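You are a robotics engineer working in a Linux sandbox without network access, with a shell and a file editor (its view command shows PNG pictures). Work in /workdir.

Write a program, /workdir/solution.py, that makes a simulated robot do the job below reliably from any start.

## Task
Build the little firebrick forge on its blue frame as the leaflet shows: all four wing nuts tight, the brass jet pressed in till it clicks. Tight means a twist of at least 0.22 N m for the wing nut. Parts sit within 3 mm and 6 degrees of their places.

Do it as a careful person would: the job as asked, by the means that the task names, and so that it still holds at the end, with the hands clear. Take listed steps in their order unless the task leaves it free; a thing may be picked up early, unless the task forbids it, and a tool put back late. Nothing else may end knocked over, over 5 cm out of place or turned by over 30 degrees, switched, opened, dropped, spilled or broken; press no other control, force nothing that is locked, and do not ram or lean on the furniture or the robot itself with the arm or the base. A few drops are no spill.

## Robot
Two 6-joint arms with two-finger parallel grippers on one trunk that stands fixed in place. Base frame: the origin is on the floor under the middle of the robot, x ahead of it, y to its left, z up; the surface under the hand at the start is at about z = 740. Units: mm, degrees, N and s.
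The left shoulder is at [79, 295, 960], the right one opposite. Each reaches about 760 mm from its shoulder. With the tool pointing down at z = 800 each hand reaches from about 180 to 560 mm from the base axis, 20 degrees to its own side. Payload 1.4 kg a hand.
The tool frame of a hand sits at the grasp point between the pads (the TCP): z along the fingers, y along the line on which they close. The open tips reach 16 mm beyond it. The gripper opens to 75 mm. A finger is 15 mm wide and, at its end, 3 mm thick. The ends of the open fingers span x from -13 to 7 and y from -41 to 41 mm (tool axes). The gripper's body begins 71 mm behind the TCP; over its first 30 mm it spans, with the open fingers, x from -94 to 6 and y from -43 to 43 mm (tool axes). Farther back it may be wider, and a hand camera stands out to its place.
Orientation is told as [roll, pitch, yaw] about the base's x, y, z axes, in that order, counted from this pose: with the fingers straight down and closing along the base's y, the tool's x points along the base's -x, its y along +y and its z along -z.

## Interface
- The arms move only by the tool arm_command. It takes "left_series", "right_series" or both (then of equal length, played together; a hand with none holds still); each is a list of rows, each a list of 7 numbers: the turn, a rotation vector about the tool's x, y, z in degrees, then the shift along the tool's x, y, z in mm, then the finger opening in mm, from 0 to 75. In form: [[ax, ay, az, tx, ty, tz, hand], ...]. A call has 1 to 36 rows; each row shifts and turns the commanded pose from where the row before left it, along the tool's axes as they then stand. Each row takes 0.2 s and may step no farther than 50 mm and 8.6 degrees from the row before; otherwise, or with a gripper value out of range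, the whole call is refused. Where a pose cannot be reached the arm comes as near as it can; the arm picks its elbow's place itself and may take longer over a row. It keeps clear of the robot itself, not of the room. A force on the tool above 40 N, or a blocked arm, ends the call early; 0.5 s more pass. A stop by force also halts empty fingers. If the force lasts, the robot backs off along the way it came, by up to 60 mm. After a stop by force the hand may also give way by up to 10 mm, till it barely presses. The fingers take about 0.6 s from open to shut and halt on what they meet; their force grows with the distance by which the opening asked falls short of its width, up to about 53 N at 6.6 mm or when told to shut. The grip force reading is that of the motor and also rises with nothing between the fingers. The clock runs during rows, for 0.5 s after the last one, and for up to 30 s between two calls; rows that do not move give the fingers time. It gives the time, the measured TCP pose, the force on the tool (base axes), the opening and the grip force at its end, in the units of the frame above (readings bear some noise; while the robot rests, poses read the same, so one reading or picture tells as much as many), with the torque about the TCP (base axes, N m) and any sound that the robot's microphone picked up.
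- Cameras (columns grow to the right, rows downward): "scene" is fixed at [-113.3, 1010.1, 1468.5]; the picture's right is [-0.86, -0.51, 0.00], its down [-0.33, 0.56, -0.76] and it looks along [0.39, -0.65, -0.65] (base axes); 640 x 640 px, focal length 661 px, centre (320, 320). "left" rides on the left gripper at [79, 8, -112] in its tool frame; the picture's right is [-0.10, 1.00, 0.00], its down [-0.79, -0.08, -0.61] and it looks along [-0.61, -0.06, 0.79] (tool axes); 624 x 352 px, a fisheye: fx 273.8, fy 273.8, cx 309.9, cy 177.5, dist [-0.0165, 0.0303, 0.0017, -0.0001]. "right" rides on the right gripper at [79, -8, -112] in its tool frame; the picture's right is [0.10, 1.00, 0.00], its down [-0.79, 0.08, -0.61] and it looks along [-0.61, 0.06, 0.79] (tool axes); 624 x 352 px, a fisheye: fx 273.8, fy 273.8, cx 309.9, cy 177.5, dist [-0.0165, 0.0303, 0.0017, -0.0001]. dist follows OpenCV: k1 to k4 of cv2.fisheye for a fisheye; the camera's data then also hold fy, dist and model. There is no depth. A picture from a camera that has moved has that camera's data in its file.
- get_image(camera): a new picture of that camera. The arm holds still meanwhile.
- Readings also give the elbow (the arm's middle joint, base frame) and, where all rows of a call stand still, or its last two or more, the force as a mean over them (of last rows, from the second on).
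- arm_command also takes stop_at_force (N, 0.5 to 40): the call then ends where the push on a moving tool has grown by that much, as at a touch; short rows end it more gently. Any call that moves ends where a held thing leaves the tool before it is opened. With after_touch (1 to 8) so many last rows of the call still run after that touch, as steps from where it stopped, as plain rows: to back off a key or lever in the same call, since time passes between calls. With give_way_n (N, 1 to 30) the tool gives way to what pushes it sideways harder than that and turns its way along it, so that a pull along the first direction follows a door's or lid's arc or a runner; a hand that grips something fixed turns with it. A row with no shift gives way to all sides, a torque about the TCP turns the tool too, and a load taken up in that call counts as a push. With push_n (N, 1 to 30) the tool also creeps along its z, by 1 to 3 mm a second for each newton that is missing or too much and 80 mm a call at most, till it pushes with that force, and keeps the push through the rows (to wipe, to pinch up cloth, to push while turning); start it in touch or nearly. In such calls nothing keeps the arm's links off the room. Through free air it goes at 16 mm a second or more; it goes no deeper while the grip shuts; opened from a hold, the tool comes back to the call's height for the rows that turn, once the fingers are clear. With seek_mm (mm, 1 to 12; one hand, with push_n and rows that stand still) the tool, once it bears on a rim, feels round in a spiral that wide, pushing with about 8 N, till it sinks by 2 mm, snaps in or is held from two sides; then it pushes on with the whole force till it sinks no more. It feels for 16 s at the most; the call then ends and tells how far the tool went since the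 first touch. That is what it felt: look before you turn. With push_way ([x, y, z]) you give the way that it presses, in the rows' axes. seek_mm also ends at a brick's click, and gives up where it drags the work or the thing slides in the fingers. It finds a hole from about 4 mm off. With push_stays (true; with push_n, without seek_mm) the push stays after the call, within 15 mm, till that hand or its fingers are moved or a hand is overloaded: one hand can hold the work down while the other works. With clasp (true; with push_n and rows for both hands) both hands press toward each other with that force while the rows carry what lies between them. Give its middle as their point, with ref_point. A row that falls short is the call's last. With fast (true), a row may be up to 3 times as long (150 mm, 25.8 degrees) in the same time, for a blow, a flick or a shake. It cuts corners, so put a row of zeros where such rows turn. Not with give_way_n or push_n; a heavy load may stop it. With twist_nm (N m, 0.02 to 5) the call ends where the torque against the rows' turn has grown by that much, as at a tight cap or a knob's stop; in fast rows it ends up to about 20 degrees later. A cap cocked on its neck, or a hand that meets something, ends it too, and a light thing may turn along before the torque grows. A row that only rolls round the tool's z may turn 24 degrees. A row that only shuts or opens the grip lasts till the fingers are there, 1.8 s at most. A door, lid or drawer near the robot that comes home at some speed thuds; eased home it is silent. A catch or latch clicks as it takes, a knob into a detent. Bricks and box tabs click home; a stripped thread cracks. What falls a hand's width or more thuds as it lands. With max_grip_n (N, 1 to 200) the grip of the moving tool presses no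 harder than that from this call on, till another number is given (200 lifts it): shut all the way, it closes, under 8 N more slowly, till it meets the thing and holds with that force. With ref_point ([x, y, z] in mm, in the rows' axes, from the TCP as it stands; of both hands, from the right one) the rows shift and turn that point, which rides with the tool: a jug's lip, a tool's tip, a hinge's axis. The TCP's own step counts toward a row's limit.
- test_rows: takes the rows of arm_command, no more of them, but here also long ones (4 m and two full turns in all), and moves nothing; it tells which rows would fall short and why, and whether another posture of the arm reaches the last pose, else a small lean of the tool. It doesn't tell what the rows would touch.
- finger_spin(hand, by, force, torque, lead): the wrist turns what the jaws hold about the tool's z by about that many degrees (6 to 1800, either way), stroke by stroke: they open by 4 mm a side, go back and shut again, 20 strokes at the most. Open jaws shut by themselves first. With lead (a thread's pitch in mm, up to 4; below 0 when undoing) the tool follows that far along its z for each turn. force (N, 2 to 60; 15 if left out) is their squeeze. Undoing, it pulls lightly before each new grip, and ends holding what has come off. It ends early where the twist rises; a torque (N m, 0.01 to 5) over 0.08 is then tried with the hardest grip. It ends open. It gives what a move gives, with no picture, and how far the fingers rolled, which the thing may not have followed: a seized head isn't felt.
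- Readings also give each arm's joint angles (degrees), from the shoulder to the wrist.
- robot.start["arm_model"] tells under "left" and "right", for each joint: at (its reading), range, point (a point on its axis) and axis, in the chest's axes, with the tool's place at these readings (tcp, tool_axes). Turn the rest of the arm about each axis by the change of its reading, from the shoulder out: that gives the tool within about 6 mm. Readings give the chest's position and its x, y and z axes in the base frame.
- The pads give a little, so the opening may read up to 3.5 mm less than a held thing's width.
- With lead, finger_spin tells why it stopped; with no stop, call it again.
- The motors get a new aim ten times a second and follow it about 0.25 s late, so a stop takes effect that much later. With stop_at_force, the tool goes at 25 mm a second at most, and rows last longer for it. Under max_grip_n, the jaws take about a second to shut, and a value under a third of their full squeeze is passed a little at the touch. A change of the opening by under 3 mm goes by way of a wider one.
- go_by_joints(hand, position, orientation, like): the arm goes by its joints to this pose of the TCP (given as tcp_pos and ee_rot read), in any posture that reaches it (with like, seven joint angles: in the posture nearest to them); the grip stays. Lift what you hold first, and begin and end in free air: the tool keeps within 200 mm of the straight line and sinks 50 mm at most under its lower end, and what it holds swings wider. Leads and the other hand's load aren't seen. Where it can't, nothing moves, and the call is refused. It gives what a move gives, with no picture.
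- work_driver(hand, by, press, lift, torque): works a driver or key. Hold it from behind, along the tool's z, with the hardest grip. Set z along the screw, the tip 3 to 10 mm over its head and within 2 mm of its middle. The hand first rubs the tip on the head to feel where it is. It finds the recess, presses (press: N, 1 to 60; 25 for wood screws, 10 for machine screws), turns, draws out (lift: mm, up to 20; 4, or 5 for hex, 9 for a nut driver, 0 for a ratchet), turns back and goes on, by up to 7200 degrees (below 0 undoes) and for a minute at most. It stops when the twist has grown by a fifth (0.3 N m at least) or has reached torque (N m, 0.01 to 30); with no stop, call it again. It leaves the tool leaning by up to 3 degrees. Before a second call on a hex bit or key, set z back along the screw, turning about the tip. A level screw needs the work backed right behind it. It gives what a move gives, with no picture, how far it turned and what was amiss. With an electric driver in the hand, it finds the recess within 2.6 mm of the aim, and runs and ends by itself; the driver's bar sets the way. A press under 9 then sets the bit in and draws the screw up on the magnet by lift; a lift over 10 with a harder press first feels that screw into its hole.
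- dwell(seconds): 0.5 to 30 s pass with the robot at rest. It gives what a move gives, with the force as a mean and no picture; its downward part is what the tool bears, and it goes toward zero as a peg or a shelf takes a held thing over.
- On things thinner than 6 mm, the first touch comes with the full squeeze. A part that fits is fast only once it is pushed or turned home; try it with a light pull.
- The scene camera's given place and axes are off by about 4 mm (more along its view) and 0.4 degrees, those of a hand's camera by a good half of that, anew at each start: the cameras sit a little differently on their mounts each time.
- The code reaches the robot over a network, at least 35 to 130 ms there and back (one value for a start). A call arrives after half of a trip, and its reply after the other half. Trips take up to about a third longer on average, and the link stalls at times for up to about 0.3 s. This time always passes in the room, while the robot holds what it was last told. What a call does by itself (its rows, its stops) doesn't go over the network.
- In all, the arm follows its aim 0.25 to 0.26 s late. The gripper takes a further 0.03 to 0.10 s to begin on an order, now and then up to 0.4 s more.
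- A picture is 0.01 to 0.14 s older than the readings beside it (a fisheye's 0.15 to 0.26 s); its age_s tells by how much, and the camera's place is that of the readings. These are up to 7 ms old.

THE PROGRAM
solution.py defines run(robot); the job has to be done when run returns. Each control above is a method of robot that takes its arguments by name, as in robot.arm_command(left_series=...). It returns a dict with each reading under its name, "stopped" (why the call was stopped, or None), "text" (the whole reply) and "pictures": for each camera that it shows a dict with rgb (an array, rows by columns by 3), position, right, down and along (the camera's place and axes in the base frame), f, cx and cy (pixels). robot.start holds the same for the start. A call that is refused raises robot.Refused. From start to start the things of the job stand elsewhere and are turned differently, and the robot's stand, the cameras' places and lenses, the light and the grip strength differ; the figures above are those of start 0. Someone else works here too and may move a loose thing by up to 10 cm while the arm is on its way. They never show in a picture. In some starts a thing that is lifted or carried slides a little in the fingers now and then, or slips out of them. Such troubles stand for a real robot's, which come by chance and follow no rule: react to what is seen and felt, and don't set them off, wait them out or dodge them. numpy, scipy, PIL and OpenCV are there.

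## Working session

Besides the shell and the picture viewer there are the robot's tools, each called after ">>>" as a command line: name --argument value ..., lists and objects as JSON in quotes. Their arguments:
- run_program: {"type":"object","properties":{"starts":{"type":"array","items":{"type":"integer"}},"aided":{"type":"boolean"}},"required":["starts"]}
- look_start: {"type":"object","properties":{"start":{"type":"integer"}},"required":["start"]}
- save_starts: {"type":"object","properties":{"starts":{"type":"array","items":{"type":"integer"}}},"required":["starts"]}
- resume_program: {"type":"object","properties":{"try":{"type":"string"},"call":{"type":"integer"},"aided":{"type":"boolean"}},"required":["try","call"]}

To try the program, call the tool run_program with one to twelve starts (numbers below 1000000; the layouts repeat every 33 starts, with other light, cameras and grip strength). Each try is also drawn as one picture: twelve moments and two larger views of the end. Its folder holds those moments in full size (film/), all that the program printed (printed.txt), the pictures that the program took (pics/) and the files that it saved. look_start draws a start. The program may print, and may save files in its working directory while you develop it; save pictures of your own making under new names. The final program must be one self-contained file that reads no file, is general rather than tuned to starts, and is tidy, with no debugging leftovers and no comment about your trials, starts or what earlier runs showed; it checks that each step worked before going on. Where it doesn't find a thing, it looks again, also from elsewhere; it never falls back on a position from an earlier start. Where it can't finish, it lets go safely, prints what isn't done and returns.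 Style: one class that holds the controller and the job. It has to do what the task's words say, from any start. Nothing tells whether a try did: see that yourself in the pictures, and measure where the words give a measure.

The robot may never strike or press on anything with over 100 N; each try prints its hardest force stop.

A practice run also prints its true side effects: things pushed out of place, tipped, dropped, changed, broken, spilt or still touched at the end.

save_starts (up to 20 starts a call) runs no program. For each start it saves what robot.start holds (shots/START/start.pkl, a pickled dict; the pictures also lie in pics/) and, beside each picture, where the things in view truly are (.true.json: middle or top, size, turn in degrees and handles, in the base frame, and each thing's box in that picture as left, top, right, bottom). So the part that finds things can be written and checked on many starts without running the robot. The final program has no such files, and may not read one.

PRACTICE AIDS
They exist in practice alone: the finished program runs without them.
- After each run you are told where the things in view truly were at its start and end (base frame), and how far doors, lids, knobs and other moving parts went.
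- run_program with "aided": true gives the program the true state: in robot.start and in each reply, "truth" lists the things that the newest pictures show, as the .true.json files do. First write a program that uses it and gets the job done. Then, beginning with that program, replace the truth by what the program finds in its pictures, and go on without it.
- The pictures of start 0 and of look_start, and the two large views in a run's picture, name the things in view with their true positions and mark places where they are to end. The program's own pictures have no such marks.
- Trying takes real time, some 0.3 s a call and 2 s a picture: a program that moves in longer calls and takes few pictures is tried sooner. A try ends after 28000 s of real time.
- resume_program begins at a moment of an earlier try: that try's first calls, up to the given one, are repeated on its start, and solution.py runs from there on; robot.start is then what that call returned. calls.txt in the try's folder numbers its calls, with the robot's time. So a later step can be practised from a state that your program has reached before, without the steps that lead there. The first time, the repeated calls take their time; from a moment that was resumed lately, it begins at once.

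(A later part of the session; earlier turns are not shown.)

>>> run_program --starts '[66,67,68,69,70,71,72,73,74,75,76]' --aided true

```text
start 66: the program ran to its end; ended at 23 s after 22 calls; force stops 0; side effects: none; picture: runs/043_start66/film.png
truly, at the start (base frame, mm): forge frame middle [450.0, 185.0, 822.0], turned -97.0 degrees; flat firebrick middle [299.0, 342.0, 756.0], turned -4.0 degrees; flat firebrick middle [479.0, 352.0, 756.0], turned 2.0 degrees; flat firebrick middle [291.0, 456.0, 756.0], turned 0.0 degrees; flat firebrick middle [485.0, 437.0, 756.0], turned 1.0 degrees; flat firebrick middle [295.0, 641.0, 756.0], turned -37.0 degrees; bored firebrick middle [455.0, 597.0, 756.0], turned -53.0 degrees; long firebrick middle [470.0, 5.0, 768.0], turned -91.0 degrees; clamp bar middle [237.0, 178.0, 745.0], turned -102.0 degrees; long firebrick middle [658.0, -92.0, 768.0], turned -102.0 degrees; clamp bar middle [301.0, 168.0, 745.0], turned -89.0 degrees; short firebrick middle [666.0, 16.0, 768.0], turned 56.0 degrees; burner nozzle middle [234.0, -286.0, 763.0], turned 97.0 degrees; burner pipe middle [311.0, -144.0, 796.0], turned -88.0 degrees; air bell middle [275.0, -69.0, 765.0], turned -64.0 degrees; wing nut middle [513.0, 49.0, 749.0], turned -1.0 degrees
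truly, at the end (base frame, mm): forge frame middle [450.0, 185.0, 822.0], turned -97.0 degrees; flat firebrick middle [299.0, 342.0, 756.0], turned -4.0 degrees; flat firebrick middle [479.0, 352.0, 756.0], turned 2.0 degrees; flat firebrick middle [291.0, 456.0, 756.0], turned 0.0 degrees; flat firebrick middle [485.0, 437.0, 756.0], turned 1.0 degrees; flat firebrick middle [295.0, 641.0, 756.0], turned -37.0 degrees; bored firebrick middle [455.0, 597.0, 756.0], turned -53.0 degrees; long firebrick middle [470.0, 5.0, 768.0], turned -91.0 degrees; clamp bar middle [237.0, 178.0, 745.0], turned -102.0 degrees; long firebrick middle [658.0, -92.0, 768.0], turned -102.0 degrees; clamp bar middle [301.0, 168.0, 745.0], turned -89.0 degrees; short firebrick middle [666.0, 16.0, 768.0], turned 56.0 degrees; burner nozzle middle [234.0, -286.0, 763.0], turned 97.0 degrees; burner pipe middle [311.0, -144.0, 796.0], turned -88.0 degrees; air bell middle [275.0, -69.0, 765.0], turned -64.0 degrees; wing nut middle [513.0, 49.0, 749.0], turned -1.0 degrees

start 67: the program ran to its end; ended at 22 s after 21 calls; force stops 0; side effects: none; picture: runs/043_start67/film.png
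truly, at the start (base frame, mm): forge frame middle [479.0, -22.0, 822.0], turned -94.0 degrees; flat firebrick middle [403.0, 137.0, 756.0], turned -8.0 degrees; flat firebrick middle [668.0, 4.0, 756.0], turned 91.0 degrees; flat firebrick middle [336.0, 240.0, 756.0], turned 19.0 degrees; flat firebrick middle [597.0, 160.0, 756.0], turned 10.0 degrees; flat firebrick middle [404.0, 400.0, 756.0], turned -131.0 degrees; bored firebrick middle [568.0, 315.0, 756.0], turned 108.0 degrees; long firebrick middle [559.0, -202.0, 768.0], turned -100.0 degrees; clamp bar middle [282.0, -65.0, 745.0], turned -102.0 degrees; long firebrick middle [547.0, -287.0, 768.0], turned -94.0 degrees; clamp bar middle [348.0, -30.0, 745.0], turned -89.0 degrees; short firebrick middle [753.0, -292.0, 768.0], turned -130.0 degrees; burner nozzle middle [317.0, -501.0, 763.0], turned 127.0 degrees; burner pipe middle [420.0, -361.0, 796.0], turned -89.0 degrees; air bell middle [504.0, -435.0, 765.0], turned 52.0 degrees; wing nut middle [331.0, -209.0, 749.0], turned 54.0 degrees
truly, at the end (base frame, mm): forge frame middle [479.0, -22.0, 822.0], turned -94.0 degrees; flat firebrick middle [403.0, 137.0, 756.0], turned -8.0 degrees; flat firebrick middle [668.0, 4.0, 756.0], turned 91.0 degrees; flat firebrick middle [336.0, 240.0, 756.0], turned 19.0 degrees; flat firebrick middle [597.0, 160.0, 756.0], turned 10.0 degrees; flat firebrick middle [404.0, 400.0, 756.0], turned -131.0 degrees; bored firebrick middle [568.0, 315.0, 756.0], turned 108.0 degrees; long firebrick middle [559.0, -202.0, 768.0], turned -100.0 degrees; clamp bar middle [282.0, -65.0, 745.0], turned -102.0 degrees; long firebrick middle [547.0, -287.0, 768.0], turned -94.0 degrees; clamp bar middle [348.0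, -30.0, 745.0], turned -89.0 degrees; short firebrick middle [753.0, -292.0, 768.0], turned -130.0 degrees; burner nozzle middle [317.0, -501.0, 763.0], turned 127.0 degrees; burner pipe middle [420.0, -361.0, 796.0], turned -89.0 degrees; air bell middle [504.0, -435.0, 765.0], turned 52.0 degrees; wing nut middle [331.0, -209.0, 749.0], turned 54.0 degrees

start 68: the program ran to its end; ended at 23 s after 21 calls; force stops 0; side effects: none; picture: runs/043_start68/film.png
truly, at the start (base frame, mm): forge frame middle [476.0, 150.0, 822.0], turned -94.0 degrees; flat firebrick middle [274.0, 367.0, 756.0], turned -4.0 degrees; flat firebrick middle [456.0, 337.0, 756.0], turned 23.0 degrees; flat firebrick middle [275.0, 471.0, 756.0], turned -8.0 degrees; flat firebrick middle [479.0, 455.0, 756.0], turned 1.0 degrees; flat firebrick middle [284.0, 622.0, 756.0], turned -101.0 degrees; bored firebrick middle [501.0, 633.0, 756.0], turned 22.0 degrees; long firebrick middle [445.0, -24.0, 768.0], turned -97.0 degrees; clamp bar middle [230.0, 148.0, 745.0], turned 77.0 degrees; long firebrick middle [599.0, -112.0, 768.0], turned -105.0 degrees; clamp bar middle [320.0, 187.0, 745.0], turned -101.0 degrees; short firebrick middle [340.0, -253.0, 768.0], turned 40.0 degrees; burner nozzle middle [280.0, -62.0, 763.0], turned 123.0 degrees; burner pipe middle [425.0, -168.0, 796.0], turned -87.0 degrees; air bell middle [434.0, -258.0, 765.0], turned 85.0 degrees; wing nut middle [353.0, -104.0, 749.0], turned -94.0 degrees
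truly, at the end (base frame, mm): forge frame middle [476.0, 150.0, 822.0], turned -94.0 degrees; flat firebrick middle [274.0, 367.0, 756.0], turned -4.0 degrees; flat firebrick middle [456.0, 337.0, 756.0], turned 23.0 degrees; flat firebrick middle [275.0, 471.0, 756.0], turned -8.0 degrees; flat firebrick middle [479.0, 455.0, 756.0], turned 1.0 degrees; flat firebrick middle [284.0, 622.0, 756.0], turned -101.0 degrees; bored firebrick middle [501.0, 633.0, 756.0], turned 22.0 degrees; long firebrick middle [445.0, -24.0, 768.0], turned -97.0 degrees; clamp bar middle [230.0, 148.0, 745.0], turned 77.0 degrees; long firebrick middle [599.0, -112.0, 768.0], turned -105.0 degrees; clamp bar middle [320.0, 187.0, 745.0], turned -101.0 degrees; short firebrick middle [340.0, -253.0, 768.0], turned 40.0 degrees; burner nozzle middle [280.0, -62.0, 763.0], turned 123.0 degrees; burner pipe middle [425.0, -168.0, 796.0], turned -87.0 degrees; air bell middle [434.0, -258.0, 765.0], turned 85.0 degrees; wing nut middle [353.0, -104.0, 749.0], turned -94.0 degrees

start 69: the program ran to its end; ended at 21 s after 21 calls; force stops 0; side effects: none; picture: runs/043_start69/film.png
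truly, at the start (base frame, mm): forge frame middle [494.0, 139.0, 822.0], turned -95.0 degrees; flat firebrick middle [275.0, 308.0, 756.0], turned 3.0 degrees; flat firebrick middle [480.0, 288.0, 756.0], turned 1.0 degrees; flat firebrick middle [282.0, 388.0, 756.0], turned -2.0 degrees; flat firebrick middle [486.0, 381.0, 756.0], turned 4.0 degrees; flat firebrick middle [319.0, 561.0, 756.0], turned -31.0 degrees; bored firebrick middle [519.0, 543.0, 756.0], turned -71.0 degrees; long firebrick middle [331.0, -26.0, 768.0], turned 98.0 degrees; clamp bar middle [238.0, 150.0, 745.0], turned 73.0 degrees; long firebrick middle [653.0, -103.0, 768.0], turned 40.0 degrees; clamp bar middle [314.0, 119.0, 745.0], turned 96.0 degrees; short firebrick middle [496.0, -242.0, 768.0], turned 84.0 degrees; burner nozzle middle [507.0, -67.0, 763.0], turned -36.0 degrees; burner pipe middle [295.0, -176.0, 796.0], turned -76.0 degrees; air bell middle [424.0, -174.0, 765.0], turned 120.0 degrees; wing nut middle [481.0, -336.0, 749.0], turned -169.0 degrees
truly, at the end (base frame, mm): forge frame middle [494.0, 139.0, 822.0], turned -95.0 degrees; flat firebrick middle [275.0, 308.0, 756.0], turned 3.0 degrees; flat firebrick middle [480.0, 288.0, 756.0], turned 1.0 degrees; flat firebrick middle [282.0, 388.0, 756.0], turned -2.0 degrees; flat firebrick middle [486.0, 381.0, 756.0], turned 4.0 degrees; flat firebrick middle [319.0, 561.0, 756.0], turned -31.0 degrees; bored firebrick middle [519.0, 543.0, 756.0], turned -71.0 degrees; long firebrick middle [331.0, -26.0, 768.0], turned 98.0 degrees; clamp bar middle [238.0, 150.0, 745.0], turned 73.0 degrees; long firebrick middle [653.0, -103.0, 768.0], turned 40.0 degrees; clamp bar middle [314.0, 119.0, 745.0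], turned 96.0 degrees; short firebrick middle [496.0, -242.0, 768.0], turned 84.0 degrees; burner nozzle middle [507.0, -67.0, 763.0], turned -36.0 degrees; burner pipe middle [295.0, -176.0, 796.0], turned -76.0 degrees; air bell middle [424.0, -174.0, 765.0], turned 120.0 degrees; wing nut middle [481.0, -336.0, 749.0], turned -169.0 degrees

start 70: the program ran to its end; ended at 21 s after 21 calls; force stops 0; side effects: none; picture: runs/043_start70/film.png
truly, at the start (base frame, mm): forge frame middle [494.0, -2.0, 822.0], turned -1.0 degrees; flat firebrick middle [327.0, 168.0, 756.0], turned 3.0 degrees; flat firebrick middle [507.0, 150.0, 756.0], turned 0.0 degrees; flat firebrick middle [363.0, 289.0, 756.0], turned 23.0 degrees; flat firebrick middle [581.0, 283.0, 756.0], turned -6.0 degrees; flat firebrick middle [399.0, 488.0, 756.0], turned -15.0 degrees; bored firebrick middle [554.0, 451.0, 756.0], turned -67.0 degrees; long firebrick middle [514.0, -162.0, 768.0], turned -103.0 degrees; clamp bar middle [272.0, 20.0, 745.0], turned -85.0 degrees; long firebrick middle [450.0, -304.0, 768.0], turned 180.0 degrees; clamp bar middle [333.0, 14.0, 745.0], turned 93.0 degrees; short firebrick middle [610.0, -454.0, 768.0], turned 101.0 degrees; burner nozzle middle [667.0, -98.0, 763.0], turned -112.0 degrees; burner pipe middle [375.0, -182.0, 796.0], turned -73.0 degrees; air bell middle [664.0, -217.0, 765.0], turned 135.0 degrees; wing nut middle [608.0, -301.0, 749.0], turned -160.0 degrees
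truly, at the end (base frame, mm): forge frame middle [494.0, -2.0, 822.0], turned -1.0 degrees; flat firebrick middle [327.0, 168.0, 756.0], turned 3.0 degrees; flat firebrick middle [507.0, 150.0, 756.0], turned 0.0 degrees; flat firebrick middle [363.0, 289.0, 756.0], turned 23.0 degrees; flat firebrick middle [581.0, 283.0, 756.0], turned -6.0 degrees; flat firebrick middle [399.0, 488.0, 756.0], turned -15.0 degrees; bored firebrick middle [554.0, 451.0, 756.0], turned -67.0 degrees; long firebrick middle [514.0, -162.0, 768.0], turned -103.0 degrees; clamp bar middle [272.0, 20.0, 745.0], turned -85.0 degrees; long firebrick middle [450.0, -304.0, 768.0], turned 180.0 degrees; clamp bar middle [333.0, 14.0, 745.0], turned 93.0 degrees; short firebrick middle [610.0, -454.0, 768.0], turned 101.0 degrees; burner nozzle middle [667.0, -98.0, 763.0], turned -112.0 degrees; burner pipe middle [375.0, -182.0, 796.0], turned -73.0 degrees; air bell middle [664.0, -217.0, 765.0], turned 135.0 degrees; wing nut middle [608.0, -301.0, 749.0], turned -160.0 degrees

start 71: the program ran to its end; ended at 21 s after 21 calls; force stops 0; side effects: none; picture: runs/043_start71/film.png
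truly, at the start (base frame, mm): forge frame middle [480.0, 174.0, 822.0], turned 91.0 degrees; flat firebrick middle [292.0, 355.0, 756.0], turned 4.0 degrees; flat firebrick middle [512.0, 352.0, 756.0], turned 178.0 degrees; flat firebrick middle [303.0, 452.0, 756.0], turned -3.0 degrees; flat firebrick middle [516.0, 445.0, 756.0], turned 14.0 degrees; flat firebrick middle [300.0, 597.0, 756.0], turned 52.0 degrees; bored firebrick middle [468.0, 628.0, 756.0], turned -139.0 degrees; long firebrick middle [464.0, 26.0, 768.0], turned -89.0 degrees; clamp bar middle [226.0, 182.0, 745.0], turned -93.0 degrees; long firebrick middle [485.0, -271.0, 768.0], turned -90.0 degrees; clamp bar middle [318.0, 173.0, 745.0], turned -85.0 degrees; short firebrick middle [621.0, 11.0, 768.0], turned 157.0 degrees; burner nozzle middle [549.0, -115.0, 763.0], turned -72.0 degrees; burner pipe middle [353.0, -142.0, 796.0], turned -76.0 degrees; air bell middle [413.0, -49.0, 765.0], turned -52.0 degrees; wing nut middle [224.0, -208.0, 749.0], turned 15.0 degrees
truly, at the end (base frame, mm): forge frame middle [480.0, 174.0, 822.0], turned 91.0 degrees; flat firebrick middle [292.0, 355.0, 756.0], turned 4.0 degrees; flat firebrick middle [512.0, 352.0, 756.0], turned 178.0 degrees; flat firebrick middle [303.0, 452.0, 756.0], turned -3.0 degrees; flat firebrick middle [516.0, 445.0, 756.0], turned 14.0 degrees; flat firebrick middle [300.0, 597.0, 756.0], turned 52.0 degrees; bored firebrick middle [468.0, 628.0, 756.0], turned -139.0 degrees; long firebrick middle [464.0, 26.0, 768.0], turned -89.0 degrees; clamp bar middle [226.0, 182.0, 745.0], turned -93.0 degrees; long firebrick middle [485.0, -271.0, 768.0], turned -90.0 degrees; clamp bar middle [318.0, 173.0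, 745.0], turned -85.0 degrees; short firebrick middle [621.0, 11.0, 768.0], turned 157.0 degrees; burner nozzle middle [549.0, -115.0, 763.0], turned -72.0 degrees; burner pipe middle [353.0, -142.0, 796.0], turned -76.0 degrees; air bell middle [413.0, -49.0, 765.0], turned -52.0 degrees; wing nut middle [224.0, -208.0, 749.0], turned 15.0 degrees

start 72: the program ran to its end; ended at 23 s after 21 calls; force stops 0; side effects: none; picture: runs/043_start72/film.png
truly, at the start (base frame, mm): forge frame middle [485.0, -1.0, 822.0], turned -87.0 degrees; flat firebrick middle [297.0, 172.0, 756.0], turned 18.0 degrees; flat firebrick middle [499.0, 200.0, 756.0], turned 7.0 degrees; flat firebrick middle [306.0, 272.0, 756.0], turned 4.0 degrees; flat firebrick middle [483.0, 294.0, 756.0], turned -3.0 degrees; flat firebrick middle [363.0, 465.0, 756.0], turned 120.0 degrees; bored firebrick middle [508.0, 451.0, 756.0], turned -124.0 degrees; long firebrick middle [529.0, -143.0, 768.0], turned 91.0 degrees; clamp bar middle [353.0, 8.0, 745.0], turned -94.0 degrees; long firebrick middle [486.0, -293.0, 768.0], turned -179.0 degrees; clamp bar middle [270.0, -58.0, 745.0], turned -96.0 degrees; short firebrick middle [554.0, -379.0, 768.0], turned 104.0 degrees; burner nozzle middle [621.0, -241.0, 763.0], turned -177.0 degrees; burner pipe middle [306.0, -307.0, 796.0], turned -100.0 degrees; air bell middle [416.0, -297.0, 765.0], turned -90.0 degrees; wing nut middle [398.0, -395.0, 749.0], turned -97.0 degrees
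truly, at the end (base frame, mm): forge frame middle [485.0, -1.0, 822.0], turned -87.0 degrees; flat firebrick middle [297.0, 172.0, 756.0], turned 18.0 degrees; flat firebrick middle [499.0, 200.0, 756.0], turned 7.0 degrees; flat firebrick middle [306.0, 272.0, 756.0], turned 4.0 degrees; flat firebrick middle [483.0, 294.0, 756.0], turned -3.0 degrees; flat firebrick middle [363.0, 465.0, 756.0], turned 120.0 degrees; bored firebrick middle [508.0, 451.0, 756.0], turned -124.0 degrees; long firebrick middle [529.0, -143.0, 768.0], turned 91.0 degrees; clamp bar middle [353.0, 8.0, 745.0], turned -94.0 degrees; long firebrick middle [486.0, -293.0, 768.0], turned -179.0 degrees; clamp bar middle [270.0, -58.0, 745.0], turned -96.0 degrees; short firebrick middle [554.0, -379.0, 768.0], turned 104.0 degrees; burner nozzle middle [621.0, -241.0, 763.0], turned -177.0 degrees; burner pipe middle [306.0, -307.0, 796.0], turned -100.0 degrees; air bell middle [416.0, -297.0, 765.0], turned -90.0 degrees; wing nut middle [398.0, -395.0, 749.0], turned -97.0 degrees

start 73: the program ran to its end; ended at 21 s after 21 calls; force stops 0; side effects: none; picture: runs/043_start73/film.png
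truly, at the start (base frame, mm): forge frame middle [450.0, 94.0, 822.0], turned -97.0 degrees; flat firebrick middle [277.0, 258.0, 756.0], turned -4.0 degrees; flat firebrick middle [499.0, 248.0, 756.0], turned 2.0 degrees; flat firebrick middle [302.0, 354.0, 756.0], turned 0.0 degrees; flat firebrick middle [479.0, 372.0, 756.0], turned 9.0 degrees; flat firebrick middle [295.0, 518.0, 756.0], turned 51.0 degrees; bored firebrick middle [515.0, 529.0, 756.0], turned 116.0 degrees; long firebrick middle [642.0, -341.0, 768.0], turned 11.0 degrees; clamp bar middle [237.0, 74.0, 745.0], turned -97.0 degrees; long firebrick middle [475.0, -249.0, 768.0], turned -70.0 degrees; clamp bar middle [305.0, 38.0, 745.0], turned -94.0 degrees; short firebrick middle [419.0, -370.0, 768.0], turned -166.0 degrees; burner nozzle middle [622.0, 12.0, 763.0], turned -171.0 degrees; burner pipe middle [333.0, -255.0, 796.0], turned -91.0 degrees; air bell middle [410.0, -132.0, 765.0], turned -55.0 degrees; wing nut middle [496.0, -97.0, 749.0], turned 112.0 degrees
truly, at the end (base frame, mm): forge frame middle [450.0, 94.0, 822.0], turned -97.0 degrees; flat firebrick middle [277.0, 258.0, 756.0], turned -4.0 degrees; flat firebrick middle [499.0, 248.0, 756.0], turned 2.0 degrees; flat firebrick middle [302.0, 354.0, 756.0], turned 0.0 degrees; flat firebrick middle [479.0, 372.0, 756.0], turned 9.0 degrees; flat firebrick middle [295.0, 518.0, 756.0], turned 51.0 degrees; bored firebrick middle [515.0, 529.0, 756.0], turned 116.0 degrees; long firebrick middle [642.0, -341.0, 768.0], turned 11.0 degrees; clamp bar middle [237.0, 74.0, 745.0], turned -97.0 degrees; long firebrick middle [475.0, -249.0, 768.0], turned -70.0 degrees; clamp bar middle [305.0, 38.0, 745.0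], turned -94.0 degrees; short firebrick middle [419.0, -370.0, 768.0], turned -166.0 degrees; burner nozzle middle [622.0, 12.0, 763.0], turned -171.0 degrees; burner pipe middle [333.0, -255.0, 796.0], turned -91.0 degrees; air bell middle [410.0, -132.0, 765.0], turned -55.0 degrees; wing nut middle [496.0, -97.0, 749.0], turned 112.0 degrees

start 74: the program ran to its end; ended at 22 s after 21 calls; force stops 0; side effects: none; picture: runs/043_start74/film.png
truly, at the start (base frame, mm): forge frame middle [488.0, 68.0, 822.0], turned -91.0 degrees; flat firebrick middle [350.0, 250.0, 756.0], turned -3.0 degrees; flat firebrick middle [563.0, 252.0, 756.0], turned 10.0 degrees; flat firebrick middle [329.0, 347.0, 756.0], turned -5.0 degrees; flat firebrick middle [507.0, 354.0, 756.0], turned -4.0 degrees; flat firebrick middle [386.0, 493.0, 756.0], turned -100.0 degrees; bored firebrick middle [546.0, 499.0, 756.0], turned 74.0 degrees; long firebrick middle [561.0, -145.0, 768.0], turned -179.0 degrees; clamp bar middle [265.0, 98.0, 745.0], turned -93.0 degrees; long firebrick middle [655.0, -251.0, 768.0], turned -148.0 degrees; clamp bar middle [333.0, 76.0, 745.0], turned -101.0 degrees; short firebrick middle [664.0, -29.0, 768.0], turned 3.0 degrees; burner nozzle middle [493.0, -130.0, 763.0], turned 35.0 degrees; burner pipe middle [482.0, -265.0, 796.0], turned -111.0 degrees; air bell middle [539.0, -371.0, 765.0], turned 147.0 degrees; wing nut middle [323.0, -271.0, 749.0], turned -11.0 degrees
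truly, at the end (base frame, mm): forge frame middle [488.0, 68.0, 822.0], turned -91.0 degrees; flat firebrick middle [350.0, 250.0, 756.0], turned -3.0 degrees; flat firebrick middle [563.0, 252.0, 756.0], turned 10.0 degrees; flat firebrick middle [329.0, 347.0, 756.0], turned -5.0 degrees; flat firebrick middle [507.0, 354.0, 756.0], turned -4.0 degrees; flat firebrick middle [386.0, 493.0, 756.0], turned -100.0 degrees; bored firebrick middle [546.0, 499.0, 756.0], turned 74.0 degrees; long firebrick middle [561.0, -145.0, 768.0], turned -179.0 degrees; clamp bar middle [265.0, 98.0, 745.0], turned -93.0 degrees; long firebrick middle [655.0, -251.0, 768.0], turned -148.0 degrees; clamp bar middle [333.0, 76.0, 745.0], turned -101.0 degrees; short firebrick middle [664.0, -29.0, 768.0], turned 3.0 degrees; burner nozzle middle [493.0, -130.0, 763.0], turned 35.0 degrees; burner pipe middle [482.0, -265.0, 796.0], turned -111.0 degrees; air bell middle [539.0, -371.0, 765.0], turned 147.0 degrees; wing nut middle [323.0, -271.0, 749.0], turned -11.0 degrees

start 75: the program ran to its end; ended at 24 s after 21 calls; force stops 0; side effects: none; picture: runs/043_start75/film.png
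truly, at the start (base frame, mm): forge frame middle [451.0, 1.0, 822.0], turned -79.0 degrees; flat firebrick middle [291.0, 186.0, 756.0], turned -3.0 degrees; flat firebrick middle [490.0, 171.0, 756.0], turned -2.0 degrees; flat firebrick middle [301.0, 264.0, 756.0], turned 2.0 degrees; flat firebrick middle [504.0, 285.0, 756.0], turned 0.0 degrees; flat firebrick middle [300.0, 412.0, 756.0], turned 169.0 degrees; bored firebrick middle [476.0, 367.0, 756.0], turned 9.0 degrees; long firebrick middle [470.0, -145.0, 768.0], turned -91.0 degrees; clamp bar middle [233.0, -34.0, 745.0], turned -88.0 degrees; long firebrick middle [504.0, -231.0, 768.0], turned -87.0 degrees; clamp bar middle [298.0, 41.0, 745.0], turned -86.0 degrees; short firebrick middle [654.0, -301.0, 768.0], turned -179.0 degrees; burner nozzle middle [265.0, -398.0, 763.0], turned -7.0 degrees; burner pipe middle [324.0, -298.0, 796.0], turned -110.0 degrees; air bell middle [468.0, -413.0, 765.0], turned 94.0 degrees; wing nut middle [308.0, -142.0, 749.0], turned 107.0 degrees
truly, at the end (base frame, mm): forge frame middle [451.0, 1.0, 822.0], turned -79.0 degrees; flat firebrick middle [291.0, 186.0, 756.0], turned -3.0 degrees; flat firebrick middle [490.0, 171.0, 756.0], turned -2.0 degrees; flat firebrick middle [301.0, 264.0, 756.0], turned 2.0 degrees; flat firebrick middle [504.0, 285.0, 756.0], turned 0.0 degrees; flat firebrick middle [300.0, 412.0, 756.0], turned 169.0 degrees; bored firebrick middle [476.0, 367.0, 756.0], turned 9.0 degrees; long firebrick middle [470.0, -145.0, 768.0], turned -91.0 degrees; clamp bar middle [233.0, -34.0, 745.0], turned -88.0 degrees; long firebrick middle [504.0, -231.0, 768.0], turned -87.0 degrees; clamp bar middle [298.0, 41.0, 745.0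], turned -86.0 degrees; short firebrick middle [654.0, -301.0, 768.0], turned -179.0 degrees; burner nozzle middle [265.0, -398.0, 763.0], turned -7.0 degrees; burner pipe middle [324.0, -298.0, 796.0], turned -110.0 degrees; air bell middle [468.0, -413.0, 765.0], turned 94.0 degrees; wing nut middle [308.0, -142.0, 749.0], turned 107.0 degrees

start 76: the program ran to its end; ended at 22 s after 21 calls; force stops 0; side effects: none; picture: runs/043_start76/film.png
truly, at the start (base frame, mm): forge frame middle [524.0, 179.0, 822.0], turned -92.0 degrees; flat firebrick middle [411.0, 328.0, 756.0], turned -3.0 degrees; flat firebrick middle [591.0, 341.0, 756.0], turned 10.0 degrees; flat firebrick middle [401.0, 421.0, 756.0], turned 1.0 degrees; flat firebrick middle [590.0, 451.0, 756.0], turned -11.0 degrees; flat firebrick middle [426.0, 582.0, 756.0], turned -116.0 degrees; bored firebrick middle [566.0, 587.0, 756.0], turned 90.0 degrees; long firebrick middle [757.0, -182.0, 768.0], turned 75.0 degrees; clamp bar middle [328.0, 162.0, 745.0], turned -77.0 degrees; long firebrick middle [677.0, -43.0, 768.0], turned -34.0 degrees; clamp bar middle [393.0, 156.0, 745.0], turned -90.0 degrees; short firebrick middle [404.0, -274.0, 768.0], turned -108.0 degrees; burner nozzle middle [464.0, 11.0, 763.0], turned -144.0 degrees; burner pipe middle [386.0, -172.0, 796.0], turned -85.0 degrees; air bell middle [550.0, -344.0, 765.0], turned 14.0 degrees; wing nut middle [526.0, 1.0, 749.0], turned 24.0 degrees
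truly, at the end (base frame, mm): forge frame middle [524.0, 179.0, 822.0], turned -92.0 degrees; flat firebrick middle [411.0, 328.0, 756.0], turned -3.0 degrees; flat firebrick middle [591.0, 341.0, 756.0], turned 10.0 degrees; flat firebrick middle [401.0, 421.0, 756.0], turned 1.0 degrees; flat firebrick middle [590.0, 451.0, 756.0], turned -11.0 degrees; flat firebrick middle [426.0, 582.0, 756.0], turned -116.0 degrees; bored firebrick middle [566.0, 587.0, 756.0], turned 90.0 degrees; long firebrick middle [757.0, -182.0, 768.0], turned 75.0 degrees; clamp bar middle [328.0, 162.0, 745.0], turned -77.0 degrees; long firebrick middle [677.0, -43.0, 768.0], turned -34.0 degrees; clamp bar middle [393.0, 156.0, 745.0], turned -90.0 degrees; short firebrick middle [404.0, -274.0, 768.0], turned -108.0 degrees; burner nozzle middle [464.0, 11.0, 763.0], turned -144.0 degrees; burner pipe middle [386.0, -172.0, 796.0], turned -85.0 degrees; air bell middle [550.0, -344.0, 765.0], turned 14.0 degrees; wing nut middle [526.0, 1.0, 749.0], turned 24.0 degrees
```

```bash
cd /workdir; for d in runs/043_*; do echo $d $(grep -h -e RESULT -e 'CHECKPOINT surveyed' $d/log.txt); done
```

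```text
runs/043_start66 [22 23] CHECKPOINT surveyed 22:32:43 28 [22 23] RESULT {} {}
runs/043_start67 [21 22] CHECKPOINT surveyed 22:31:22 19 [21 22] RESULT {} {}
runs/043_start68 [21 23] CHECKPOINT surveyed 22:32:38 30 [21 23] RESULT {} {}
runs/043_start69 [21 21] CHECKPOINT surveyed 22:32:37 30 [21 21] RESULT {} {}
runs/043_start70 [21 21] CHECKPOINT surveyed 22:31:23 20 [21 21] RESULT {} {}
runs/043_start71 [21 21] CHECKPOINT surveyed 22:32:42 35 [21 21] RESULT {} {}
runs/043_start72 [21 23] CHECKPOINT surveyed 22:32:30 20 [21 23] RESULT {} {}
runs/043_start73 [21 21] CHECKPOINT surveyed 22:32:31 21 [21 21] RESULT {} {}
runs/043_start74 [21 21] CHECKPOINT surveyed 22:31:23 19 [21 21] RESULT {} {}
runs/043_start75 [21 23] CHECKPOINT surveyed 22:32:10 20 [21 23] RESULT {} {}
runs/043_start76 [21 21] CHECKPOINT surveyed 22:31:45 25 [21 21] RESULT {} {}
```

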